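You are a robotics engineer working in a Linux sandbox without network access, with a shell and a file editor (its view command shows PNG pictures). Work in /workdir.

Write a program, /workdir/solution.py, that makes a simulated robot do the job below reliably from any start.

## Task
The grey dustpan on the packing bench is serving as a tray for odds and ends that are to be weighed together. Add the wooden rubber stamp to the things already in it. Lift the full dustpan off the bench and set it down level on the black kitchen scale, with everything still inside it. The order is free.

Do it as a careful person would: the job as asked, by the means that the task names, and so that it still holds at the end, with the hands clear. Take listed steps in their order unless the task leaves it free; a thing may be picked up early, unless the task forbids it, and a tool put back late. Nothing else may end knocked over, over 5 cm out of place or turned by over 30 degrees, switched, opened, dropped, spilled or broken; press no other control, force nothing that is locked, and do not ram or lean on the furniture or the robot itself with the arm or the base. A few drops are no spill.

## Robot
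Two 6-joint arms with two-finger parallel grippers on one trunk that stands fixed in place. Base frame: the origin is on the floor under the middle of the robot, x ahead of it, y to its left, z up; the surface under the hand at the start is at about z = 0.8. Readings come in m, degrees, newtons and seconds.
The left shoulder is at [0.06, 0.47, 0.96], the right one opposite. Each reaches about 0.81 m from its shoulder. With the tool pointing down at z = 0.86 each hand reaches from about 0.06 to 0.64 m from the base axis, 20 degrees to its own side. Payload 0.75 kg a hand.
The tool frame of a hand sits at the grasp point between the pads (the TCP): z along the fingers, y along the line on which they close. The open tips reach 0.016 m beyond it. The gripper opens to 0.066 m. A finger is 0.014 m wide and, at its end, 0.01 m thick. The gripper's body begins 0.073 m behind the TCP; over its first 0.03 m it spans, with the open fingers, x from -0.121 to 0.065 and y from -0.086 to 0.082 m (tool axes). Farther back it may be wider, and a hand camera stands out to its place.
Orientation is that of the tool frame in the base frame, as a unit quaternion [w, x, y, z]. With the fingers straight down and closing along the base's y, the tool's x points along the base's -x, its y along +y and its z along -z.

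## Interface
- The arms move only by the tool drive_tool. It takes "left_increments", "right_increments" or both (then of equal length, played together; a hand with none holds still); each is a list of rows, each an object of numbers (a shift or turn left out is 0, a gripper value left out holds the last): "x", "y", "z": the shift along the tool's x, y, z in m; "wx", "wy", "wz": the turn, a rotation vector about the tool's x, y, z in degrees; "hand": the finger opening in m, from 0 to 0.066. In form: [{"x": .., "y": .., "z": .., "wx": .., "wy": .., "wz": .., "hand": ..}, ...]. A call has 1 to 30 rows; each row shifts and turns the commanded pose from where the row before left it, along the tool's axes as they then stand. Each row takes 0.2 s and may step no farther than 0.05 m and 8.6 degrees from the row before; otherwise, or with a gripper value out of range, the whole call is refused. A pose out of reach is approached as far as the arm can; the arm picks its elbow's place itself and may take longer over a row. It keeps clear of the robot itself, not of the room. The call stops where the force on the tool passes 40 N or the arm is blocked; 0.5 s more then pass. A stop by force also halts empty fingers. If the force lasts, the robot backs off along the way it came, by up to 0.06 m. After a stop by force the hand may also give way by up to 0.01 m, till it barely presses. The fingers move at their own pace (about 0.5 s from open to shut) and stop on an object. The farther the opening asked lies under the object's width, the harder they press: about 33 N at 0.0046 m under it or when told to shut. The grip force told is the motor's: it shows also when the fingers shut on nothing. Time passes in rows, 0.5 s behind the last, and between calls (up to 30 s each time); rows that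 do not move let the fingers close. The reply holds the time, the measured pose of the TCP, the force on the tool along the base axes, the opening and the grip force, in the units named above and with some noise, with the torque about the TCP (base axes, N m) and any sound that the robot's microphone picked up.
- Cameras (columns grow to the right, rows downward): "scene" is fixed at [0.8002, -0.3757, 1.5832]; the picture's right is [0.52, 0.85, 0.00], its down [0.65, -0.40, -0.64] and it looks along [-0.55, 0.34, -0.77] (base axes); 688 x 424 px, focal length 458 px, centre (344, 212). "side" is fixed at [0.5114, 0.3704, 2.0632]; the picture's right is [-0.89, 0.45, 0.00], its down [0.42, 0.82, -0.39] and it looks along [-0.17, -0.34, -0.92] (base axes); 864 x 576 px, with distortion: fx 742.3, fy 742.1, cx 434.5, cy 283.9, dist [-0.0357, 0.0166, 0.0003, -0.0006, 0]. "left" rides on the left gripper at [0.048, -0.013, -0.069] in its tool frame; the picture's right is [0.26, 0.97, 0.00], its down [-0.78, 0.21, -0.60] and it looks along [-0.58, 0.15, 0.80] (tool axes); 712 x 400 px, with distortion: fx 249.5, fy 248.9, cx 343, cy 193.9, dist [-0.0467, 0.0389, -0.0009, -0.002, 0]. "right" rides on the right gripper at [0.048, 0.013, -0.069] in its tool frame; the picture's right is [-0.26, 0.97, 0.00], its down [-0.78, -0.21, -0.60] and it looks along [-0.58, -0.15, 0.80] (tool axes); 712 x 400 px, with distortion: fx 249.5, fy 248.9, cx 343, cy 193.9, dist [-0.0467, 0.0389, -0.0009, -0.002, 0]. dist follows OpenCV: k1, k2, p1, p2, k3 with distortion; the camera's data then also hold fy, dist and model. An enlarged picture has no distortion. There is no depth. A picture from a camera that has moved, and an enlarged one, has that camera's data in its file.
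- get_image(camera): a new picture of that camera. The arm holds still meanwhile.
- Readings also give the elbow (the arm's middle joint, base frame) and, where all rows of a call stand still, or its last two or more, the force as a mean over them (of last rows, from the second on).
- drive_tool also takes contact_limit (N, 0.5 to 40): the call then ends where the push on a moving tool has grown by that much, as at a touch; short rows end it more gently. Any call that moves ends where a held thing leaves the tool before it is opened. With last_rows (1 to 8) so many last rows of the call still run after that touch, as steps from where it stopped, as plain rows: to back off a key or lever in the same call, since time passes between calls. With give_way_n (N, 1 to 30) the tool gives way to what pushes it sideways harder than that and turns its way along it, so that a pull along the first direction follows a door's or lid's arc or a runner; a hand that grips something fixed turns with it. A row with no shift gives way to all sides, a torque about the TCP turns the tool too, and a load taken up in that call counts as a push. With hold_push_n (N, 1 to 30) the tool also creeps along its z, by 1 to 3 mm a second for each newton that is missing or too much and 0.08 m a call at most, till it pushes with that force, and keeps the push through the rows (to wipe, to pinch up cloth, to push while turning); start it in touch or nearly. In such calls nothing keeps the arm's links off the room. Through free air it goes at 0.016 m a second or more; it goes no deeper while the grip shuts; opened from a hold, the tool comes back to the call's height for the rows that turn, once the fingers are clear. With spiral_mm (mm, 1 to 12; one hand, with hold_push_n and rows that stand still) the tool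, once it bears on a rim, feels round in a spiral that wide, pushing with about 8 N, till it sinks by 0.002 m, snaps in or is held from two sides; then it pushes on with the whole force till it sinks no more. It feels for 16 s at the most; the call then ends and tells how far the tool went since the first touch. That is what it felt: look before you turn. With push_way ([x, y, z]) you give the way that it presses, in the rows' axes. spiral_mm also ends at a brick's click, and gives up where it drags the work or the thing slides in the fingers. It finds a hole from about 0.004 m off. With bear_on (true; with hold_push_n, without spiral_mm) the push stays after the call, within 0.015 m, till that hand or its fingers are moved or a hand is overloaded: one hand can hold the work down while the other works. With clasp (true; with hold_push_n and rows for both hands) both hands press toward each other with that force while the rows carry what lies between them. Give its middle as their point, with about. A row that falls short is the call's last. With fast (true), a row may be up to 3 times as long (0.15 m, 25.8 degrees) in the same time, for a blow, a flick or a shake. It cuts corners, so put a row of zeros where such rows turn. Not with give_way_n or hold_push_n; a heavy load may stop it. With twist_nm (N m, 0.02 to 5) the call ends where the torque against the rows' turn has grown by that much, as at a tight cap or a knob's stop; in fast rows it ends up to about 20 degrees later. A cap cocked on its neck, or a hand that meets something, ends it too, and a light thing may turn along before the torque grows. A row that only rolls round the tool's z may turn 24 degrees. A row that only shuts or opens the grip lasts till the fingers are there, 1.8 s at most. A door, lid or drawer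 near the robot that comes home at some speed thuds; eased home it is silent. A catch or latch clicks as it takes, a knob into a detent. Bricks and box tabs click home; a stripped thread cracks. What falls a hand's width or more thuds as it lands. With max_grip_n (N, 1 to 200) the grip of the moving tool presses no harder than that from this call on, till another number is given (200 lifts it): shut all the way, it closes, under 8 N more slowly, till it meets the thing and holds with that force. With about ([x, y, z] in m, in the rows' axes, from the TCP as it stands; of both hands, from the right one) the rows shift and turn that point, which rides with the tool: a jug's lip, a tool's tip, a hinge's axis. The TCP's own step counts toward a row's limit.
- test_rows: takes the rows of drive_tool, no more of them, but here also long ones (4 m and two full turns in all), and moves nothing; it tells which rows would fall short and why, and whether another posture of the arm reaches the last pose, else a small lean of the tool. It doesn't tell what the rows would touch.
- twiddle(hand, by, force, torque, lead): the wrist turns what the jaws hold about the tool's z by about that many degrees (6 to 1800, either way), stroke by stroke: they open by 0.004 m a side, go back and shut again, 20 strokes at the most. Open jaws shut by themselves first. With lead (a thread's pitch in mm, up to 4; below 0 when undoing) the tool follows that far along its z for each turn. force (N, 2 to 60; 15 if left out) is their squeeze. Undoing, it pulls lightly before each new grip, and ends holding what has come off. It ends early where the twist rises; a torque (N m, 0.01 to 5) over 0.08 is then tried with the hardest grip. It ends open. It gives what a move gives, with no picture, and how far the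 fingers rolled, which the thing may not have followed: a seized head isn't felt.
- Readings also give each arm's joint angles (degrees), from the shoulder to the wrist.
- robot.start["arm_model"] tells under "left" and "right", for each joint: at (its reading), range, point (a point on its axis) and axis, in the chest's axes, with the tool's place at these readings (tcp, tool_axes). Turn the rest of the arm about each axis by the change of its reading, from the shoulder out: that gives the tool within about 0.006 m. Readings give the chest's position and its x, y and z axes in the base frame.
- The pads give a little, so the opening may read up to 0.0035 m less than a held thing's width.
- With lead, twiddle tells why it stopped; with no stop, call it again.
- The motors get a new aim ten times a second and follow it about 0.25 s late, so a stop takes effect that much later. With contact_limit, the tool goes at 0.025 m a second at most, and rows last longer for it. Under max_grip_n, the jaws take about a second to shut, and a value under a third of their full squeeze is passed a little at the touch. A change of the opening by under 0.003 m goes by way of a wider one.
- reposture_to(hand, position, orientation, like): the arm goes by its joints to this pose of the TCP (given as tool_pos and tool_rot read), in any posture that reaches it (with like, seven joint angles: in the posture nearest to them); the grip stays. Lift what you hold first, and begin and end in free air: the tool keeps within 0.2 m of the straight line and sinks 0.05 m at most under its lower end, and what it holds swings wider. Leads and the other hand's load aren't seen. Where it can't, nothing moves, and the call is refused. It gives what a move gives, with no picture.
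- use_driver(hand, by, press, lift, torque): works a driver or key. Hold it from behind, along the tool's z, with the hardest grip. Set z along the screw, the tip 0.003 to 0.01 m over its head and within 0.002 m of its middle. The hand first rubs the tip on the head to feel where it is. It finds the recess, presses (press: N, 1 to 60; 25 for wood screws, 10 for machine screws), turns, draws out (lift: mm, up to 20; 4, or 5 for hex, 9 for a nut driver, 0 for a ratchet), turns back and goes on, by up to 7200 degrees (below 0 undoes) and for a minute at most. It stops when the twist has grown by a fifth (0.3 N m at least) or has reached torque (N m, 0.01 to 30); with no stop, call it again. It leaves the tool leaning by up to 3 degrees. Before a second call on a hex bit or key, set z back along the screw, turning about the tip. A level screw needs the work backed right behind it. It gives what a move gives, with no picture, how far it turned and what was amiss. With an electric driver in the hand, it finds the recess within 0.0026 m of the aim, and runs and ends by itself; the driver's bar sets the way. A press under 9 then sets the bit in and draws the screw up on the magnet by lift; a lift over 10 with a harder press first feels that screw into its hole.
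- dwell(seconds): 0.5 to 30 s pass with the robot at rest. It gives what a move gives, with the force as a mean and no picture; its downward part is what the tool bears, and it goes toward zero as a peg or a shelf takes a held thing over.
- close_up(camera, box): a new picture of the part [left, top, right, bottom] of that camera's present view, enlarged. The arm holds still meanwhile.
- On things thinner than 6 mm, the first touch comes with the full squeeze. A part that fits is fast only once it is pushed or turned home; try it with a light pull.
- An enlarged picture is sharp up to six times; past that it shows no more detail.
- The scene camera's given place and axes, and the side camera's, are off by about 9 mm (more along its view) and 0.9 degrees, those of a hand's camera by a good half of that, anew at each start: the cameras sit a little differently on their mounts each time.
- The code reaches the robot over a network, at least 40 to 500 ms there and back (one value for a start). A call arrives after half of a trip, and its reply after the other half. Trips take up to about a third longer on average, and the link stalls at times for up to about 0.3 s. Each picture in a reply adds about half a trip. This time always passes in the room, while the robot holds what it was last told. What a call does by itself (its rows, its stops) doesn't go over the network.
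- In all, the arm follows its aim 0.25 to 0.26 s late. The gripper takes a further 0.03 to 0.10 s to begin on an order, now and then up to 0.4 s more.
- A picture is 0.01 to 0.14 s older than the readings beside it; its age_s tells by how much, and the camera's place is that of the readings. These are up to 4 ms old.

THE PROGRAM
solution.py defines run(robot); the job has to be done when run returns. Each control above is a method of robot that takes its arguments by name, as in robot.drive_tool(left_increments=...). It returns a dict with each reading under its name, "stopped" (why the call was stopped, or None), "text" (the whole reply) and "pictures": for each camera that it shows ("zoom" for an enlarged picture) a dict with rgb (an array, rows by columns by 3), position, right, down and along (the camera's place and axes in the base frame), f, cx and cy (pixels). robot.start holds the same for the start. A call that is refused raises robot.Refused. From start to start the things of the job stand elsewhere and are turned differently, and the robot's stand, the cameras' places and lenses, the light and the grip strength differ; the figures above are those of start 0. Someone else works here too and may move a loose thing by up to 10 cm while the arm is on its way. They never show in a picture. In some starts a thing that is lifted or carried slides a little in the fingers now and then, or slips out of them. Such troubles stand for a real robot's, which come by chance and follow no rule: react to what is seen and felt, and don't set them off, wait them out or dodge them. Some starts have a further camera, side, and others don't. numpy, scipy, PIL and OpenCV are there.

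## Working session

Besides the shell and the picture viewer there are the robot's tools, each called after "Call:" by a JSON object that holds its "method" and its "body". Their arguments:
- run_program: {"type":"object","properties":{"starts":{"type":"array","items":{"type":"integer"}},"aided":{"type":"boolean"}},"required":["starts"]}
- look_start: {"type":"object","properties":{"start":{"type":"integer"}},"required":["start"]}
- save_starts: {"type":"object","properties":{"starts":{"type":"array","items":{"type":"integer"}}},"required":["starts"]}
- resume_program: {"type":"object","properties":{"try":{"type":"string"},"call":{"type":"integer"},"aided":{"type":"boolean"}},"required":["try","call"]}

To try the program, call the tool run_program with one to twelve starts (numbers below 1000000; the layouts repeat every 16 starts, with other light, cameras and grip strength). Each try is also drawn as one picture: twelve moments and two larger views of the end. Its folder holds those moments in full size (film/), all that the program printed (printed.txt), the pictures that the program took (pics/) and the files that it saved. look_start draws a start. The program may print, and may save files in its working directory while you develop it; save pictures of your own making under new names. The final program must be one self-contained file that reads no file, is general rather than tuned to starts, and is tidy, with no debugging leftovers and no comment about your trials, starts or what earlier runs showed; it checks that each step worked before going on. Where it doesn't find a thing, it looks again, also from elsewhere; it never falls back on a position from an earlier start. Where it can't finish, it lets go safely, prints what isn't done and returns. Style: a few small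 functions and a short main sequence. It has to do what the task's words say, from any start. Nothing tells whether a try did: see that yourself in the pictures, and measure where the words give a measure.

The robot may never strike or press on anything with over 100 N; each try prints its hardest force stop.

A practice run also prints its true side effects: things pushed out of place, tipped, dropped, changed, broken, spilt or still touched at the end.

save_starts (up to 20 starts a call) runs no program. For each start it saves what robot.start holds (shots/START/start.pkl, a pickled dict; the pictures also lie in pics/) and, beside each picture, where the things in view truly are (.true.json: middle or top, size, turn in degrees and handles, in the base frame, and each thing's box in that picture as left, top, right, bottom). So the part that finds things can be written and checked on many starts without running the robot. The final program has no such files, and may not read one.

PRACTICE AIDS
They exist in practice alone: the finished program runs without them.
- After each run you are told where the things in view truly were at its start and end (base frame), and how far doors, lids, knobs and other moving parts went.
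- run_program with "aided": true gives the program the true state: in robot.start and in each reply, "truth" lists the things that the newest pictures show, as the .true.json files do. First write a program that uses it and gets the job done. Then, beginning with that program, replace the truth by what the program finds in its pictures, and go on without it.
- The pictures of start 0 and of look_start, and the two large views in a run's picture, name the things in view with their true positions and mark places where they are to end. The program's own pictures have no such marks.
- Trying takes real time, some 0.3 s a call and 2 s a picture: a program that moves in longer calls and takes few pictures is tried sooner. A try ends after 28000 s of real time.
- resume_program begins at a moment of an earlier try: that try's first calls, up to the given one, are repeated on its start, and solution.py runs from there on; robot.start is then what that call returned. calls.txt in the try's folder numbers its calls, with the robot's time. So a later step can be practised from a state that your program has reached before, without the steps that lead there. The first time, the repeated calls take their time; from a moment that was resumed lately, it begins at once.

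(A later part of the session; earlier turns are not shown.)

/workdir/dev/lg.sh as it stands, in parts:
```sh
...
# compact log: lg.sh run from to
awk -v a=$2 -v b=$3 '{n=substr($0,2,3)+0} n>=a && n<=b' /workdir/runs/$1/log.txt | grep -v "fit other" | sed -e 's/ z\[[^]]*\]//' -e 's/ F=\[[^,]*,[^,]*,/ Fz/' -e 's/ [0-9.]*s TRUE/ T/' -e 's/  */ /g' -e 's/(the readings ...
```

Call:
{"method": "run_program", "body": {"starts": [25,114,112,116,119,120,121,122], "aided": true}}

```text
start 25: the program ran to its end; ended at 245 s after 121 calls; force stops 0; side effects: none; picture: runs/016_start25/film.png
truly, at the start (base frame, m): rubber stamp middle [0.459, -0.071, 0.839], turned -13.0 degrees; dustpan top [0.45, 0.137, 0.805], turned 0.0 degrees; dustpan middle [0.412, 0.137, 0.832], turned 0.0 degrees; kitchen scale pan top [0.425, -0.282, 0.824], turned 0.0 degrees; kitchen scale middle [0.425, -0.3, 0.812], turned 0.0 degrees; kitchen scale tare button middle [0.503, -0.406, 0.825], slid to -0.0 (shut 0.0, open 0.002); packing slip middle [0.61, -0.312, 0.8]; this way up label middle [0.598, -0.153, 0.801], turned -90.0 degrees; empty tape core middle [0.45, 0.198, 0.828], turned -90.0 degrees; marker pen middle [0.475, 0.087, 0.813], turned -90.0 degrees; label backing sheet middle [0.635, -0.1, 0.8], turned -90.0 degrees; fragile label middle [0.598, -0.047, 0.801], turned -90.0 degrees; checked label middle [0.671, -0.153, 0.801], turned -90.0 degrees; packing slip middle [0.61, -0.475, 0.8]; heavy label middle [0.671, -0.047, 0.801], turned -90.0 degrees
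truly, at the end (base frame, m): rubber stamp middle [0.419, -0.3, 0.867], turned -91.0 degrees; dustpan top [0.421, -0.262, 0.829], turned 0.0 degrees; dustpan middle [0.383, -0.262, 0.856], turned 0.0 degrees; kitchen scale pan top [0.425, -0.282, 0.824], turned 0.0 degrees; marker pen middle [0.446, -0.312, 0.837], turned -90.0 degrees; kitchen scale middle [0.425, -0.3, 0.812], turned 0.0 degrees; kitchen scale tare button middle [0.503, -0.406, 0.825], slid to -0.0 (shut 0.0, open 0.002); empty tape core middle [0.419, -0.202, 0.852], turned -90.0 degrees
truly, parts that move: kitchen scale tare button slides from 0 (shut) to 2 (open) mm: -0 at the start, -0 to -0 on the way, -0 at the end
Done: the dustpan is on the scale, with the stamp and its other things in it.

start 114: the program ran to its end; ended at 221 s after 93 calls; force stops 0; side effects: none; picture: runs/016_start114/film.png
truly, at the start (base frame, m): rubber stamp middle [0.421, -0.145, 0.839], turned -156.0 degrees; dustpan top [0.45, 0.087, 0.805], turned 0.0 degrees; dustpan middle [0.412, 0.087, 0.832], turned 0.0 degrees; kitchen scale pan top [0.425, -0.332, 0.824], turned 0.0 degrees; empty tape core middle [0.45, 0.148, 0.828], turned -90.0 degrees; marker pen middle [0.475, 0.037, 0.813], turned -90.0 degrees; kitchen scale middle [0.425, -0.35, 0.812], turned 0.0 degrees; fragile label middle [0.598, -0.097, 0.801], turned -90.0 degrees; sponge middle [0.62, 0.29, 0.816]; heavy label middle [0.671, -0.097, 0.801], turned -90.0 degrees; label backing sheet middle [0.635, -0.15, 0.8], turned -90.0 degrees
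truly, at the end (base frame, m): rubber stamp middle [0.415, -0.328, 0.867], turned -95.0 degrees; dustpan top [0.426, -0.309, 0.829], turned -1.0 degrees; dustpan middle [0.388, -0.309, 0.856], turned -1.0 degrees; kitchen scale pan top [0.425, -0.332, 0.824], turned 0.0 degrees; marker pen middle [0.446, -0.36, 0.836], turned -91.0 degrees; kitchen scale middle [0.425, -0.35, 0.812], turned 0.0 degrees; empty tape core middle [0.425, -0.249, 0.852], turned -91.0 degrees; kitchen scale tare button middle [0.503, -0.456, 0.825], slid to -0.0 (shut 0.0, open 0.002)
truly, parts that move: kitchen scale tare button slides from 0 (shut) to 2 (open) mm: -0 at the start, -0 to -0 on the way, -0 at the end; top desk pedestal drawer slides from 0 (shut) to 455 (open) mm: 0 at the start, 0 to 0 on the way, 0 at the end
Done: the dustpan is on the scale, with the stamp and its other things in it.

start 112: the program ran to its end; ended at 273 s after 123 calls; force stops 0; side effects: none; picture: runs/016_start112/film.png
truly, at the start (base frame, m): rubber stamp middle [0.363, -0.114, 0.839], turned -146.0 degrees; dustpan top [0.4, 0.137, 0.805], turned 0.0 degrees; dustpan middle [0.362, 0.137, 0.832], turned 0.0 degrees; kitchen scale pan top [0.375, -0.282, 0.824], turned 0.0 degrees; empty tape core middle [0.4, 0.197, 0.828], turned -90.0 degrees; marker pen middle [0.425, 0.087, 0.813], turned -90.0 degrees; kitchen scale middle [0.375, -0.3, 0.812], turned 0.0 degrees; kitchen scale tare button middle [0.453, -0.406, 0.825], slid to -0.0 (shut 0.0, open 0.002); fragile label middle [0.548, -0.047, 0.801], turned -90.0 degrees; this way up label middle [0.548, -0.153, 0.801], turned -90.0 degrees; packing slip middle [0.56, -0.312, 0.8]; label backing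 sheet middle [0.585, -0.1, 0.8], turned -90.0 degrees; checked label middle [0.621, -0.153, 0.801], turned -90.0 degrees; heavy label middle [0.621, -0.047, 0.801], turned -90.0 degrees; sponge middle [0.57, 0.34, 0.816]; spare tape roll middle [0.705, 0.11, 0.824], turned -90.0 degrees
truly, at the end (base frame, m): rubber stamp middle [0.356, -0.3, 0.867], turned -84.0 degrees; dustpan top [0.377, -0.26, 0.829], turned -1.0 degrees; dustpan middle [0.34, -0.259, 0.856], turned -1.0 degrees; kitchen scale pan top [0.375, -0.282, 0.824], turned 0.0 degrees; marker pen middle [0.4, -0.308, 0.837], turned -90.0 degrees; kitchen scale tare button middle [0.453, -0.406, 0.825], slid to -0.0 (shut 0.0, open 0.002); kitchen scale middle [0.375, -0.3, 0.812], turned 0.0 degrees; empty tape core middle [0.376, -0.199, 0.852], turned -91.0 degrees
truly, parts that move: kitchen scale tare button slides from 0 (shut) to 2 (open) mm: -0 at the start, -0 to -0 on the way, -0 at the end
Done: the dustpan is on the scale, with the stamp and its other things in it.

start 116: the program ran to its end; ended at 514 s after 230 calls; force stops 0; side effects: none; picture: runs/016_start116/film.png
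truly, at the start (base frame, m): rubber stamp middle [0.442, 0.011, 0.839], turned -22.0 degrees; dustpan top [0.45, 0.187, 0.805], turned 0.0 degrees; dustpan middle [0.412, 0.187, 0.832], turned 0.0 degrees; kitchen scale pan top [0.425, -0.232, 0.824], turned 0.0 degrees; empty tape core middle [0.45, 0.248, 0.828], turned -90.0 degrees; kitchen scale middle [0.425, -0.25, 0.812], turned 0.0 degrees; marker pen middle [0.475, 0.137, 0.813], turned -90.0 degrees; this way up label middle [0.598, -0.103, 0.801], turned -90.0 degrees; fragile label middle [0.598, 0.003, 0.801], turned -90.0 degrees; kitchen scale tare button middle [0.503, -0.356, 0.825], slid to -0.0 (shut 0.0, open 0.002); label backing sheet middle [0.635, -0.05, 0.8], turned -90.0 degrees; packing slip middle [0.61, -0.262, 0.8]; checked label middle [0.671, -0.103, 0.801], turned -90.0 degrees; heavy label middle [0.671, 0.003, 0.801], turned -90.0 degrees
truly, at the end (base frame, m): rubber stamp middle [0.423, -0.242, 0.867], turned -93.0 degrees; dustpan top [0.425, -0.204, 0.829], turned -1.0 degrees; dustpan middle [0.387, -0.203, 0.856], turned -1.0 degrees; kitchen scale pan top [0.425, -0.232, 0.824], turned 0.0 degrees; kitchen scale tare button middle [0.503, -0.356, 0.825], slid to -0.0 (shut 0.0, open 0.002); marker pen middle [0.446, -0.255, 0.836], turned -94.0 degrees; kitchen scale middle [0.425, -0.25, 0.812], turned 0.0 degrees
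truly, parts that move: kitchen scale tare button slides from 0 (shut) to 2 (open) mm: -0 at the start, -0 to -0 on the way, -0 at the end; top desk pedestal drawer slides from 0 (shut) to 455 (open) mm: 0 at the start, 0 to 0 on the way, 0 at the end
Looking again, since the dustpan slid in the fingers.
Looking again, since the left arm was stopped: stopped in row 1 (left hand): the held thing left the tool; the commanded pose is now the measured one.
Looking again, since the dustpan slipped out of the fingers.
Looking again, since the dustpan slid in the fingers.
Looking again, since the left arm was stopped: stopped in row 1 (left hand): the held thing left the tool; the commanded pose is now the measured one.
Done: the dustpan is on the scale, with the stamp and its other things in it.

start 119: the program ran to its end; ended at 288 s after 121 calls; force stops 0; side effects: none; picture: runs/016_start119/film.png
truly, at the start (base frame, m): rubber stamp middle [0.437, -0.103, 0.839], turned 53.0 degrees; dustpan top [0.4, 0.137, 0.805], turned 0.0 degrees; dustpan middle [0.362, 0.137, 0.832], turned 0.0 degrees; kitchen scale pan top [0.375, -0.282, 0.824], turned 0.0 degrees; marker pen middle [0.425, 0.087, 0.813], turned -90.0 degrees; empty tape core middle [0.4, 0.198, 0.828], turned -90.0 degrees; kitchen scale middle [0.375, -0.3, 0.812], turned 0.0 degrees; this way up label middle [0.548, -0.153, 0.801], turned -90.0 degrees; fragile label middle [0.548, -0.047, 0.801], turned -90.0 degrees; kitchen scale tare button middle [0.453, -0.406, 0.825], slid to -0.0 (shut 0.0, open 0.002); label backing sheet middle [0.585, -0.1, 0.8], turned -90.0 degrees; packing slip middle [0.56, -0.312, 0.8]; checked label middle [0.621, -0.153, 0.801],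 turned -90.0 degrees; heavy label middle [0.621, -0.047, 0.801], turned -90.0 degrees
truly, at the end (base frame, m): rubber stamp middle [0.366, -0.282, 0.867], turned 82.0 degrees; dustpan top [0.373, -0.257, 0.829], turned 1.0 degrees; dustpan middle [0.335, -0.258, 0.856], turned 1.0 degrees; kitchen scale pan top [0.375, -0.282, 0.824], turned 0.0 degrees; marker pen middle [0.394, -0.306, 0.836], turned -90.0 degrees; kitchen scale tare button middle [0.453, -0.406, 0.825], slid to -0.0 (shut 0.0, open 0.002); kitchen scale middle [0.375, -0.3, 0.812], turned 0.0 degrees; empty tape core middle [0.372, -0.197, 0.852], turned -90.0 degrees
truly, parts that move: kitchen scale tare button slides from 0 (shut) to 2 (open) mm: -0 at the start, -0 to -0 on the way, -0 at the end; top desk pedestal drawer slides from 0 (shut) to 455 (open) mm: 0 at the start, 0 to 0 on the way, 0 at the end
Done: the dustpan is on the scale, with the stamp and its other things in it.

start 120: the program ran to its end; ended at 249 s after 129 calls; force stops 0; side effects: none; picture: runs/016_start120/film.png
truly, at the start (base frame, m): rubber stamp middle [0.476, -0.095, 0.839], turned -12.0 degrees; dustpan top [0.4, 0.137, 0.805], turned 0.0 degrees; dustpan middle [0.362, 0.137, 0.832], turned 0.0 degrees; kitchen scale pan top [0.375, -0.282, 0.824], turned 0.0 degrees; empty tape core middle [0.4, 0.198, 0.828], turned -90.0 degrees; marker pen middle [0.425, 0.087, 0.813], turned -90.0 degrees; kitchen scale middle [0.375, -0.3, 0.812], turned 0.0 degrees; fragile label middle [0.548, -0.047, 0.801], turned -90.0 degrees; this way up label middle [0.548, -0.153, 0.801], turned -90.0 degrees; kitchen scale tare button middle [0.453, -0.406, 0.825], slid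 to -0.0 (shut 0.0, open 0.002); sponge middle [0.57, 0.34, 0.816]; label backing sheet middle [0.585, -0.1, 0.8], turned -90.0 degrees; packing slip middle [0.56, -0.312, 0.8]; heavy label middle [0.621, -0.047, 0.801], turned -90.0 degrees; checked label middle [0.621, -0.153, 0.801], turned -90.0 degrees; spare tape roll middle [0.705, 0.11, 0.824], turned -90.0 degrees
truly, at the end (base frame, m): rubber stamp middle [0.353, -0.279, 0.866], turned 74.0 degrees; dustpan top [0.38, -0.258, 0.829], turned 0.0 degrees; dustpan middle [0.342, -0.258, 0.856], turned 0.0 degrees; kitchen scale pan top [0.375, -0.282, 0.824], turned 0.0 degrees; marker pen middle [0.394, -0.309, 0.836], turned -92.0 degrees; kitchen scale tare button middle [0.453, -0.406, 0.825], slid to -0.0 (shut 0.0, open 0.002); kitchen scale middle [0.375, -0.3, 0.812], turned 0.0 degrees; empty tape core middle [0.38, -0.201, 0.852], turned -89.0 degrees
truly, parts that move: kitchen scale tare button slides from 0 (shut) to 2 (open) mm: -0 at the start, -0 to -0 on the way, -0 at the end
Done: the dustpan is on the scale, with the stamp and its other things in it.

start 121: the program ran to its end; ended at 239 s after 123 calls; force stops 0; side effects: none; picture: runs/016_start121/film.png
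truly, at the start (base frame, m): rubber stamp middle [0.459, -0.071, 0.839], turned -13.0 degrees; dustpan top [0.45, 0.137, 0.805], turned 0.0 degrees; dustpan middle [0.412, 0.137, 0.832], turned 0.0 degrees; kitchen scale pan top [0.425, -0.282, 0.824], turned 0.0 degrees; empty tape core middle [0.45, 0.197, 0.828], turned -90.0 degrees; marker pen middle [0.475, 0.087, 0.813], turned -90.0 degrees; kitchen scale middle [0.425, -0.3, 0.812], turned 0.0 degrees; this way up label middle [0.598, -0.153, 0.801], turned -90.0 degrees; fragile label middle [0.598, -0.047, 0.801], turned -90.0 degrees; kitchen scale tare button middle [0.503, -0.406, 0.825], slid to -0.0 (shut 0.0, open 0.002); label backing sheet middle [0.635, -0.1, 0.8], turned -90.0 degrees; packing slip middle [0.61, -0.312, 0.8]; heavy label middle [0.671, -0.047, 0.801], turned -90.0 degrees; checked label middle [0.671, -0.153, 0.801], turned -90.0 degrees; sponge middle [0.62, 0.34, 0.816]
truly, at the end (base frame, m): rubber stamp middle [0.418, -0.287, 0.867], turned -90.0 degrees; dustpan top [0.428, -0.26, 0.829], turned -1.0 degrees; dustpan middle [0.39, -0.259, 0.856], turned -1.0 degrees; kitchen scale pan top [0.425, -0.282, 0.824], turned 0.0 degrees; marker pen middle [0.441, -0.31, 0.836], turned -91.0 degrees; kitchen scale middle [0.425, -0.3, 0.812], turned 0.0 degrees; kitchen scale tare button middle [0.503, -0.406, 0.825], slid to -0.0 (shut 0.0, open 0.002); empty tape core middle [0.427, -0.199, 0.852], turned -92.0 degrees
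truly, parts that move: kitchen scale tare button slides from 0 (shut) to 2 (open) mm: -0 at the start, -0 to -0 on the way, -0 at the end; top desk pedestal drawer slides from 0 (shut) to 455 (open) mm: 0 at the start, 0 to 0 on the way, 0 at the end
Done: the dustpan is on the scale, with the stamp and its other things in it.

start 122: the program ran to its end; ended at 191 s after 96 calls; force stops 0; side effects: none; picture: runs/016_start122/film.png
truly, at the start (base frame, m): rubber stamp middle [0.472, -0.15, 0.839], turned 140.0 degrees; dustpan top [0.4, 0.087, 0.805], turned 0.0 degrees; dustpan middle [0.362, 0.087, 0.832], turned 0.0 degrees; kitchen scale pan top [0.375, -0.332, 0.824], turned 0.0 degrees; empty tape core middle [0.4, 0.147, 0.828], turned -90.0 degrees; marker pen middle [0.425, 0.037, 0.813], turned -90.0 degrees; kitchen scale middle [0.375, -0.35, 0.812], turned 0.0 degrees; fragile label middle [0.548, -0.097, 0.801], turned -90.0 degrees; this way up label middle [0.548, -0.203, 0.801], turned -90.0 degrees; kitchen scale tare button middle [0.453, -0.456, 0.825], slid to -0.0 (shut 0.0, open 0.002); packing slip middle [0.56, -0.362, 0.8]; label backing sheet middle [0.585, -0.15, 0.8], turned -90.0 degrees; sponge middle [0.57, 0.29, 0.816]; heavy label middle [0.621, -0.097, 0.801], turned -90.0 degrees; checked label middle [0.621, -0.203, 0.801], turned -90.0 degrees; spare tape roll middle [0.705, 0.06, 0.824], turned -90.0 degrees
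truly, at the end (base frame, m): rubber stamp middle [0.352, -0.329, 0.867], turned 77.0 degrees; dustpan top [0.373, -0.306, 0.829], turned -2.0 degrees; dustpan middle [0.335, -0.304, 0.856], turned -2.0 degrees; kitchen scale pan top [0.375, -0.332, 0.824], turned 0.0 degrees; marker pen middle [0.395, -0.355, 0.837], turned -92.0 degrees; kitchen scale middle [0.375, -0.35, 0.812], turned 0.0 degrees; kitchen scale tare button middle [0.453, -0.456, 0.825], slid to -0.0 (shut 0.0, open 0.002); empty tape core middle [0.374, -0.244, 0.852], turned -91.0 degrees
truly, parts that move: kitchen scale tare button slides from 0 (shut) to 2 (open) mm: -0 at the start, -0 to -0 on the way, -0 at the end
Done: the dustpan is on the scale, with the stamp and its other things in it.
```

```bash
cd /workdir && python3 dev/sm.py 016 | cut -c1-170; grep -B4 -A3 "PRINT.*\(slipped\|slid\|stopped\)" runs/016_start116/log.txt | grep -v "fit other" | sed -e 's/ z\[[^]]*\]//' -e 's/ F=\[[^,]*,[^,]*,/ Fz/' -e 's/ [0-9.]*s TRUE/ T/' -e 's/  */ /g' -e 's/miss=\[[^]]*\]//' -e 's/Looking again, since//' -e 's/ h\[.*//' | grep -v "fit scale\|fit stamp\|STOPPED\|240 470"| cut -c1-150
```

```text
016_start112 [123 267.1] LLR pan0.68 scale0.79 stamp0.29 stampH0.65 panH0.70  tilt 1
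016_start114 [ 93 214.4] RR pan0.68 scale0.80 stamp0.25 stampH0.63 panH0.67  tilt 4
016_start116 [230 508.6] LLLLLLR pan0.26 scale0.77 stamp0.40 stampH0.69 panH0.61  tilt 6 its 196
     [ 59 148.8] PRINT  the dustpan slid in the fingers.
     [ 87 213.2] PRINT  the left  in row 1 (left hand): the held thing left the tool
     [110 264.4] PRINT  the dustpan slipped out of the fingers.
     [133 312.0] PRINT  the dustpan slid in the fingers.
     [134 315.5] PRINT  the left  in row 1 (left hand): the held thing left the tool
016_start119 [121 281.2] RLR pan0.68 scale0.81 stamp0.53 stampH0.63 panH0.60  tilt 1
016_start120 [129 244.6] RLR pan0.70 scale0.79 stamp0.53 stampH0.64 panH0.57  tilt 4 its 97
016_start121 [123 235.3] LLR pan0.64 scale0.73 stamp0.47 stampH0.65 panH0.61  tilt 2
016_start122 [ 96 186.5] RR pan0.64 scale0.77 stamp0.44 stampH0.68 panH0.66  tilt 3
016_start25 [121 240.5] LLR pan0.72 scale0.81 stamp0.24 stampH0.61 panH0.63  tilt 4
[ 56 143.2] fit pan scene q=0.71 (435 185 782 | -0.2 0.1 1.6) d[-2 1 1 0 0 1] T top[0.448, 0.188, 0.806] yaw 1.0 tilt 0
[ 58 148.8] left move (370 219 880 | -17.0 -13.7 -77.8) n=2  w=0.0027 g=32.9 Fz -13.1]
[ 59 148.8] fit pan scene q=0.71 (434 186 803 | -1.6 1.7 2.1) d[ 0 -1 -33 -1 1 1] T top[0.445, 0.192, 0.824] yaw 1.0 tilt 2
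[ 59 148.8] fit pan scene q=0.58 (440 175 819 | -1.1 0.2 1.7) d[ 6 -12 -18 -1 0 0] T top[0.445, 0.192, 0.824] yaw 1.0 tilt 2
[ 59 148.8] PRINT  the dustpan slid in the fingers.
[ 61 155.8] after touch TRUE top[0.455, 0.186, 0.82] yaw 1.0 tilt 2
[ 61 155.8] left touch moved=[ 8.7 -4.5 -7.1 -1.3 -2.2 0.3] w=0.0027 g=33.2 Fz 4.0] 
[ 62 157.8] left grip 0.027700000000000002 moved=[-0.4 -0.4 -0.3 -0.2 -0.2 -0.5] w=0.0275 g=0.1 Fz 1.4]
--
[ 84 205.4] fit pan scene q=0.69 (443 181 841 | 1.5 -0.2 4.4) d[ 5 -4 4 2 0 1] T top[0.453, 0.191, 0.856] yaw 3.0 tilt 3
[ 87 213.2] PRINT  the left arm was stopped: stopped in row 1 (left hand): the held thing left the tool; the commanded pose is now the measured one.
[ 88 214.5] left grip 0.0251 moved=[-0.1 0. 0.1 0.1 0.1 -0. ] w=0.0249 g=0.1 Fz -1.9]
[ 92 221.9] fit pan scene q=0.72 (429 168 784 | 0.6 -0.7 5.0) d[-14 -13 -57 -1 -1 1] T top[0.44, 0.171, 0.805] yaw 5.0 tilt 0
--
[107 258.8] left grip 0 moved=[ 1.5 -0.1 0. -0.2 -0. 0.1] w=0.0027 g=33.0 Fz 4.6]
[108 258.8] fit pan scene q=0.72 (423 170 781 | -0.1 -0.3 5.8) d[-5 0 -1 0 -1 1] T top[0.436, 0.171, 0.806] yaw 5.0 tilt 0
[108 258.8] fit pan scene q=0.72 (424 169 781 | -0.2 -0.2 5.9) d[-4 -1 0 0 0 1] T top[0.436, 0.171, 0.806] yaw 5.0 tilt 0
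[110 264.4] left move (356 197 878 | -15.9 -13.6 -73.7) n=2  w=0.0000 g=13.4 Fz -9.0]
[110 264.4] PRINT  the dustpan slipped out of the fingers.
[111 265.8] left grip 0.025 moved=[ 0.5 -0.5 1.3 0.1 -0.2 0.2] w=0.0251 g=0.1 Fz -9.6]
[115 272.8] fit pan scene q=0.77 (422 175 783 | -0.5 0.1 6.2) d[ -1 5 -53 0 0 0] T top[0.434, 0.18, 0.805] yaw 5.0 tilt 0
--
[130 306.4] fit pan scene q=0.73 (417 177 782 | -0.2 0.0 6.9) d[-4 0 0 0 0 1] T top[0.43, 0.18, 0.806] yaw 6.0 tilt 0
[132 312.0] left move (349 206 882 | -15.8 -13.6 -72.5) n=2  w=0.0089 g=0.0 Fz -9.3]
[133 312.0] fit pan scene q=0.76 (413 187 782 | -0.4 0.1 8.4) d[ -3 8 -55 0 0 2] T top[0.425, 0.19, 0.805] yaw 8.0 tilt 0
[133 312.0] fit pan scene q=0.53 (425 159 822 | 0.0 0.4 8.0) d[ 9 -20 -15 0 0 1] T top[0.425, 0.19, 0.805] yaw 8.0 tilt 0
[133 312.0] PRINT  the dustpan slid in the fingers.
[134 315.5] PRINT  the left arm was stopped: stopped in row 1 (left hand): the held thing left the tool; the commanded pose is now the measured one.
[135 316.9] left grip 0.0251 moved=[ 0. 0. 0. -0.1 0.1 -0. ] w=0.0250 g=0.0 Fz -1.9]
[139 323.8] fit pan scene q=0.77 (413 187 782 | -0.4 0.1 8.5) d[0 0 0 0 0 0] T top[0.425, 0.19, 0.805] yaw 8.0 tilt 0
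```

```bash
cd /workdir && ls && ls src dev runs && cat build.sh && wc -l src/*.py
```

```text
__pycache__
build.sh
dev
pics
runs
shots
solution.py
src
src_ctx3
start0
summ.py
dev:
ba.py
base.py
e1.py
e2.py
e3.py
e4.py
fitf.py
fv.py
geom.py
harness.py
kin.py
lg.sh
lib.py
models.py
mont.py
mv.py
mv2.py
pm.py
shapedata.pkl
sm.py
stamprows.pkl
t1.py
t10.py
t11.py
t12.py
t13.py
t14.py
t15.py
t16.py
t17.py
t18.py
t19.py
t2.py
t3.py
t4.py
t5.py
t6.py
t7.py
t8.py
t9.py
tune.py
tv.py
vision.py
x0.py
x1.py

runs:
002_start0
003_start0
004_start10
004_start4
004_start7
005_start21
005_start3
006_start0
006_start11
006_start4
007_start10
007_start11
007_start4
008_start10
008_start11
008_start4
009_start10
010_start10
010_start11
010_start4
013_start15
013_start18
013_start25
013_start32
013_start39
013_start44
013_start46
013_start5
014_start101
014_start102
014_start103
014_start104
014_start105
014_start106
014_start107
014_start108
014_start15
014_start25
015_start103
015_start109
015_start110
015_start111
015_start112
015_start113
015_start114
015_start115
015_start116
015_start117
015_start118
015_start25
016_start112
016_start114
016_start116
016_start119
016_start120
016_start121
016_start122
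016_start25

src:
0_head.py
1_poses.py
2_shapes.py
3_vision.py
4_chain.py
5_arm.py
6_find.py
7_steps.py
#!/bin/sh
cd /workdir && cat src/*.py > solution.py && if [ "$1" = dev ]; then cat dev/harness.py >> solution.py; fi; python3 -m py_compile solution.py && wc -l solution.py
   19 src/0_head.py
   50 src/1_poses.py
  125 src/2_shapes.py
  149 src/3_vision.py
   39 src/4_chain.py
  118 src/5_arm.py
  216 src/6_find.py
  202 src/7_steps.py
  918 total
```

```bash
cd /workdir && cat src/0_head.py src/1_poses.py src/2_shapes.py src/3_vision.py
```

```text
"""Put the rubber stamp into the dustpan, then set the dustpan down on the kitchen scale.

Things are found by fitting the outlines of simple solid models to the edges in the pictures: roughly
in a fixed camera, and exactly, relative to the fingers, in the camera of the hand that takes them.
Lengths are in metres and angles in degrees; poses are 4 x 4 matrices in the base frame.
"""
import itertools

import cv2
import numpy as np
from numpy.linalg import inv, norm
from scipy.spatial import ConvexHull
from scipy.spatial.transform import Rotation


class Setback(Exception):
    """A step did not work out; the robot has to look again before it goes on."""


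# ---------------------------------------------------------------- poses

def shift(x=0.0, y=0.0, z=0.0):
    pose = np.eye(4)
    pose[:3, 3] = x, y, z
    return pose


def turn(x=0.0, y=0.0, z=0.0):
    """A turn by a rotation vector in degrees."""
    pose = np.eye(4)
    pose[:3, :3] = Rotation.from_rotvec([x, y, z], degrees=True).as_matrix()
    return pose


def placed(position, axes):
    """The pose with this position and the axes of another pose."""
    pose = axes.copy()
    pose[:3, 3] = position
    return pose


def apply(pose, points):
    return np.asarray(points) @ pose[:3, :3].T + pose[:3, 3]


def nudge(pose, step):
    """Shift (m) and turn (degrees) a pose about its own origin, along the base axes."""
    return placed(pose[:3, 3] + step[:3], turn(*step[3:]) @ pose)


def gap(start, end):
    """The nudge that takes one pose to another."""
    spin = Rotation.from_matrix(end[:3, :3] @ start[:3, :3].T).as_rotvec(degrees=True)
    return np.r_[end[:3, 3] - start[:3, 3], spin]


def yaw(pose):
    return np.degrees(np.arctan2(pose[1, 0], pose[0, 0]))


def tilt(pose):
    return np.degrees(np.arccos(np.clip(pose[2, 2], -1, 1)))


def level(pose, height):
    """The pose upright at this height."""
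    return shift(*pose[:2, 3], height) @ turn(z=yaw(pose))


# ---------------------------------------------------------------- shapes made of convex parts

class Part:
    """A convex solid with sample points along its edges. It looks brighter (contrast 1) or darker (-1)
    than what is around it, or either (0); with contrast None it only hides other parts."""

    def __init__(self, corners, contrast=0, spacing=0.008):
        hull = ConvexHull(corners)
        self.corners, self.planes, self.contrast = hull.points, hull.equations, contrast
        samples = []
        for face, (ends, neighbours) in enumerate(zip(hull.simplices, hull.neighbors)):
            for k, other in enumerate(neighbours):
                if other > face and self.planes[face, :3] @ self.planes[other, :3] < 0.9999:
                    a, b = hull.points[np.delete(ends, k)]
                    n = int(np.ceil(norm(b - a) / spacing))
                    samples += [[*(a + (b - a) * (i + 0.5) / n), *((b - a) / n), face, other] for i in range(n)]
        samples = np.array(samples)
        self.points, self.steps, self.faces = samples[:, :3], samples[:, 3:6], samples[:, 6:].astype(int)

    def rim(self, eye):
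        """Points of the outline seen from the eye, and the outward normals of their planes of sight."""
        facing = self.planes @ [*eye, 1] > 0
        on = facing[self.faces[:, 0]] != facing[self.faces[:, 1]]
        normals = np.cross(self.steps[on], self.points[on] - eye)
        outward = self.planes[self.faces[on], :3].sum(axis=1)
        return self.points[on], normals * np.sign((normals * outward).sum(axis=1, keepdims=True))

    def hides(self, eye, points, depth):
        """Which of the rays from the eye to the points, cut to this share of their length, hit the part."""
        slope = (points - eye) @ self.planes[:, :3].T
        with np.errstate(divide='ignore', invalid='ignore'):
            meet = -(self.planes @ [*eye, 1]) / slope
        enter = np.where(slope < 0, meet, 0).max(axis=1)
        leave = np.where(slope > 0, meet, np.inf).min(axis=1)
        return enter < np.minimum(leave, depth)


def box(xs, ys, zs):
    return [(x, y, z) for x in xs for y in ys for z in zs]


def rounded_box(half_x, half_y, radius, zs):
    angles = np.radians(np.arange(0, 360, 15) + 7.5)
    return [(np.sign(c) * (half_x - radius) + radius * c, np.sign(s) * (half_y - radius) + radius * s, z)
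            for c, s in zip(np.cos(angles), np.sin(angles)) for z in zs]


def lathe(profile, sides=24):
    """A body turned about the z axis from (radius, z) pairs."""
    angles = np.linspace(0, 2 * np.pi, sides, endpoint=False)
    return np.array([(r * np.cos(a), r * np.sin(a), z) for r, z in profile for a in angles])


class Shape:
    """Parts in a frame of their own, and the channel of a picture in which their outline shows.
    Where that channel is a colour, only the outer outline of the whole shows."""

    def __init__(self, parts, channel='light'):
        self.parts, self.channel = parts, channel
        self.corners = np.concatenate([part.corners for part in parts])

    def outline(self, eye):
        """Visible outline points, the normals of their planes of sight, and their contrasts."""
        depth = 0.99 if self.channel == 'light' else np.inf
        rims = [(i, *part.rim(eye)) for i, part in enumerate(self.parts) if part.contrast is not None]
        owner = np.concatenate([[i] * len(points) for i, points, _ in rims]).astype(int)
        points, normals = (np.concatenate([rim[k] for rim in rims]) for k in (1, 2))
        seen = ~np.any([part.hides(eye, points, depth) & (owner != i) for i, part in enumerate(self.parts)], axis=0)
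        return points[seen], normals[seen], np.array([self.parts[i].contrast for i in owner[seen]])


def fingers_shape():
    """The ends of the two wide open fingers, in the tool's frame."""
    parts = []
    for side in (-1, 1):
        y = side * WIDE_OPEN / 2
        tip = box((-0.0017, 0.0077), (y, y + side * 0.002), [0.016])
        root = box((-0.0184, 0.0244), [y + side * 0.0048], [-0.03]) + box((-0.0114, 0.0174), [y + side * 0.0219], [-0.03])
        parts += [Part(tip + root, -1, 0.002), Part(box((-0.03, 0.03), (y, y + side * 0.03), (-0.024, -0.04)), None)]
    return Shape(parts)


def pan_shape():
    """The dustpan. Its origin is under the middle of its floor, with x toward the lip."""
    back, ridge, half, height = -0.0815, 0.0897, 0.1225, 0.045
    lip = box([ridge], (-0.121, 0.121), (0, 0.0105)) + box([0.1335], (-half, half), (0, 0.001))
    walls = [box((back, -0.032), ys, (0, height)) + box([0.1205], ys, (0, 0.0015)) for ys in ((-half, -0.121), (0.121, half))]
    walls.append(box((back, -0.08), (-half, half), (0, height)))
    handle = lathe([(0.0115, 0), (0.0125, 0.044), (0.0125, 0.09), (0.0105, 0.12), (0.004, 0.129)], 12)
    handle = apply(shift(back, 0, 0.042) @ turn(y=-86), handle)
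    floor = box((back, ridge), (-half, half), (0, 0.003))
    return Shape([Part(lip, -1), Part(handle), Part(floor, None)] + [Part(wall) for wall in walls])


def scale_shapes():
    """The scale, and its display and tare button alone. The origin is under the middle; they lie toward -y.
    Parts that are listed more than once count for more."""
    display = Part(box((-0.031, 0.031), (-0.119, -0.095), (SCALE_TOP, SCALE_TOP + 0.0005)), 1, 0.004)
    button = Part(lathe([(0.0095, 0), (0.0095, 0.003)], 16) + [0.078, -0.106, SCALE_TOP], 0, 0.003)
    body = Part(rounded_box(0.12, 0.14, 0.023, (0.006, SCALE_TOP)), -1)
    top = Part(rounded_box(0.119, 0.139, 0.023, (SCALE_TOP - 0.0005, SCALE_TOP)))
    controls = [display] * 2 + [button] * 3
    return Shape([body, top] + controls), Shape(controls)


def stamp_shape():
    """The stamp. Its origin is the middle of its knob. The block's long sides may bear a label."""
    knob = [(KNOB * np.sin(a), KNOB * np.cos(a)) for a in np.radians(np.arange(8, 125, 14))] + [(0.0065, -0.027)]
    neck = [(0.0065, -0.025), (0.009, -0.0445)]
    top = rounded_box(0.0315, 0.0152, 0.0035, (-0.0445, -0.047))
    ends = [apply(shift(x), rounded_box(0.004, 0.0152, 0.0035, (-0.045, -0.0575))) for x in (-0.0275, 0.0275)]
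    middle = box((-0.027, 0.027), (-0.0148, 0.0148), (-0.046, -0.061))
    wooden = [lathe(knob, 20), lathe(neck, 12), top, *ends]
    return Shape([Part(corners, 1, 0.003) for corners in wooden] + [Part(middle, None)], 'wood')


BENCH = 0.8
SCALE_TOP = 0.024
PAN_FLOOR = 0.004
KNOB = 0.0165
KNOB_HEIGHT = 0.061
WIDE_OPEN = 0.066
FINGERS, PAN, STAMP, (SCALE, CONTROLS) = fingers_shape(), pan_shape(), stamp_shape(), scale_shapes()


# ---------------------------------------------------------------- finding shapes in pictures

class View:
    """An undistorted picture with its camera's pose (x right, y down, z along)."""

    def __init__(self, picture):
        self.focal = np.array([picture['f'], picture.get('fy', picture['f'])])
        self.centre = np.array([picture['cx'], picture['cy']])
        self.pose = shift(*picture['position'])
        axes = np.c_[picture['right'], picture['down'], picture['along']]
        self.pose[:3, :3] = Rotation.from_matrix(axes).as_matrix()
        rgb = np.asarray(picture['rgb'], np.uint8)
        self.usable = np.ones(rgb.shape[:2], np.uint8)
        if picture.get('dist') is not None:
            lens = np.array([[self.focal[0], 0, self.centre[0]], [0, self.focal[1], self.centre[1]], [0, 0, 1]])
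            rgb, self.usable = (cv2.undistort(im, lens, np.array(picture['dist'], float)) for im in (rgb, self.usable))
        self.usable = cv2.erode(self.usable, np.ones((7, 7), np.uint8), borderValue=0)
        self.rgb = rgb
        self.channels = colour_channels(rgb)

    def project(self, points):
        local = apply(inv(self.pose), points)
        return self.centre + self.focal * local[..., :2] / np.maximum(local[..., 2:], 1e-3)

    def shows(self, pixels):
        return sample(self.usable, pixels, cv2.INTER_NEAREST) > 0

    def cover(self, pixels):
        """Leave out the part of the picture that these pixels span."""
        cv2.fillConvexPoly(self.usable, cv2.convexHull(np.clip(pixels, -2e4, 2e4).astype(np.int32)), 0)

    def outline(self, shape, pose):
        """A shape's outline in this picture: points (base frame), pixels, pixel normals, contrasts, weights."""
        points, normals, contrast = shape.outline(apply(inv(pose), self.pose[:3, 3]))
        points = apply(pose, points)
        pixels = self.project(points)
        normals = (normals @ pose[:3, :3].T @ self.pose[:3, :3])[:, :2]
        size = norm(normals, axis=1)
        weights = size / np.maximum(norm(points - self.pose[:3, 3], axis=1), 0.02)
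        shown = self.shows(pixels) & (size > 0)
        return points[shown], pixels[shown], normals[shown] / size[shown, None], contrast[shown], weights[shown] / weights.sum()


def sample(image, pixels, mode=cv2.INTER_LINEAR):
    grid = np.clip(pixels, -1e4, 1e4).astype(np.float32).reshape(len(pixels), -1, 2)
    return cv2.remap(image, grid, None, mode).reshape(pixels.shape[:-1])


def colour_channels(rgb):
    """Brightness and the likeness to the stamp's wood, scaled so that a clear edge is a step of about one."""
    logs = np.log(cv2.GaussianBlur(rgb.astype(np.float32), (0, 0), 0.7) + 12)
    warm, green = logs[..., 0] - logs[..., 2], logs[..., 1] - (logs[..., 0] + logs[..., 2]) / 2
    grey = (np.abs(warm) < 0.35) & (logs[..., 1] > 4.3)
    warm, green = warm - np.median(warm[grey]), green - np.median(green[grey])
    wood = np.clip(warm / 0.6, 0, 1) * np.clip(2 - np.abs(green - 0.03) / 0.09, 0, 1)
    return {'light': logs.mean(axis=2) / 0.15, 'wood': wood * 2}


def edge_strength(view, shape, pixels, normals, contrast, offsets):
    """How much the picture looks like the shape's edge at these offsets along each normal, from 0 to 1."""
    image = view.channels[shape.channel]
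    spots = pixels[:, None] + normals[:, None] * offsets[:, None]
    across, along = normals[:, None] * 1.0, normals[:, None, ::-1] * [1.0, -1.0]
    step = sum(sample(image, spots - across + k * along) - sample(image, spots + across + k * along) for k in (-1.5, 0, 1.5)) / 3
    side = sample(image, spots + along) - sample(image, spots - along)
    step = np.where(contrast[:, None] == 0, np.abs(step), step * contrast[:, None])
    step = np.maximum(step - np.abs(side), 0) * view.shows(spots)
    return step / (step + 0.35)


def match(view, shape, pose, least=0.5):
    """The share of the shape's outline that lies on edges of the picture: of what is in view, but of so much at least."""
    _, pixels, normals, contrast, weights = view.outline(shape, pose)
    if weights.sum() < 0.15:
        return 0.0
    strength = edge_strength(view, shape, pixels, normals, contrast, np.array([-1.0, 0.0, 1.0])).max(axis=1)
    return float(strength @ weights / max(weights.sum(), least))


def refine(view, shape, pose, spread, reaches=(12, 8, 5, 3, 2), prior=None):
    """Pull a pose onto the edges in the picture. It stays near the prior within about the spread (a nudge)."""
    prior = pose if prior is None else prior
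    for reach in reaches:
        points, pixels, normals, contrast, weights = view.outline(shape, pose)
        if len(points) < 12:
            break
        offsets = np.arange(-reach - 1, reach + 1.1, 0.5)
        strength = edge_strength(view, shape, pixels, normals, contrast, offsets)
        peak = (strength >= np.roll(strength, 1, 1)) & (strength >= np.roll(strength, -1, 1))
        strength = strength ** 2 * peak
        arms = points - pose[:3, 3]
        motions = [np.broadcast_to(axis, arms.shape) for axis in np.eye(3)] + [np.cross(np.radians(axis), arms) for axis in np.eye(3)]
        slopes = np.stack([((view.project(points + 1e-4 * m) - pixels) * normals).sum(axis=1) / 1e-4 for m in motions], axis=1)
        trust = 40 * weights / weights.sum()
        step = np.zeros(6)
        for width in reach * np.array([0.6, 0.5, 0.4, 0.35, 0.3, 0.3]) + 0.3:
            votes = strength * np.exp(-0.5 * ((offsets - (slopes @ step)[:, None]) / width) ** 2)
            total = votes.sum(axis=1)
            weighted = slopes.T * trust * total / (total + 0.15) / width ** 2
            stiffness = 1 / np.asarray(spread) ** 2
            step = np.linalg.solve(weighted @ slopes + np.diag(stiffness),
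                                   weighted @ (votes @ offsets / (total + 1e-9)) + stiffness * gap(pose, prior))
        pose = nudge(pose, step)
    return pose


def edge_maps(view, channel, blur):
    """For twelve directions, how near each pixel is to an edge that gets darker in that direction."""
    image = view.channels[channel]
    slope_x, slope_y = (cv2.Sobel(image, cv2.CV_32F, *order) / 4 * view.usable for order in ((1, 0), (0, 1)))
    size = np.hypot(slope_x, slope_y) + 1e-6
    maps = []
    for angle in np.radians(np.arange(0, 360, 30)):
        fit = np.clip(-(slope_x * np.cos(angle) + slope_y * np.sin(angle)) / size, 0, 1) ** 8 * size ** 2 / (size ** 2 + 0.15)
        fit = cv2.blur(fit.astype(np.float32), (3, 3))
        maps.append(cv2.GaussianBlur(cv2.dilate(fit, np.ones((blur | 1,) * 2, np.uint8)), (0, 0), blur / 2))
    signed = np.array(maps)
    either = np.maximum(signed, np.roll(signed, 6, axis=0))
    return np.concatenate([signed - 0.5 * signed.mean(axis=0), either - 0.5 * either.mean(axis=0)])


def search(view, shape, guesses, spread, tries=3000, keep=8, blur=5, least=0.5):
    """The best pose within the spread (a nudge) of any of the guesses, and its match."""
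    maps = edge_maps(view, shape.channel, blur)
    random = np.random.default_rng(0)
    spread = np.asarray(spread, float)
    found = []
    for guess in guesses:
        points, _, normals, contrast, weights = view.outline(shape, guess)
        if weights.sum() < 0.15:
            continue
        pick = np.searchsorted(np.cumsum(weights), (np.arange(80) + 0.5) / 80 * weights.sum())
        angle = np.degrees(np.arctan2(normals[pick, 1], normals[pick, 0])) + 180 * (contrast[pick] < 0)
        layer = np.round(angle / 30).astype(int) % 12 + 12 * (contrast[pick] == 0)
        steps = random.uniform(-1, 1, (tries, 6)) * spread
        for narrow in (0.25, 0.12, 0):
            turns = Rotation.from_rotvec(steps[:, 3:], degrees=True).as_matrix()
            pixels = view.project((points[pick] - guess[:3, 3]) @ turns.transpose(0, 2, 1) + guess[:3, 3] + steps[:, None, :3])
            columns, rows = np.clip(np.round(pixels), 0, [maps.shape[2] - 1, maps.shape[1] - 1]).astype(int).transpose(2, 0, 1)
            scores = (maps[layer, rows, columns] * view.usable[rows, columns]).mean(axis=1) * min(1, weights.sum() / least)
            best = steps[np.argsort(-scores)[:max(4, tries // 100)]]
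            steps = np.clip(np.concatenate([best, np.repeat(best, 30, axis=0)]), -spread, spread)
            steps[len(best):] += random.normal(size=(30 * len(best), 6)) * spread * narrow
        found += [(scores.max(), nudge(guess, best[0]), guess)]
    found.sort(key=lambda entry: -entry[0])
    poses = [refine(view, shape, pose, spread + 1e-5, (1.5 * blur, blur, 3, 2, 2), guess) for _, pose, guess in found[:keep]]
    return max(((pose, match(view, shape, pose, least)) for pose in poses), key=lambda entry: entry[1], default=(None, 0.0))
```

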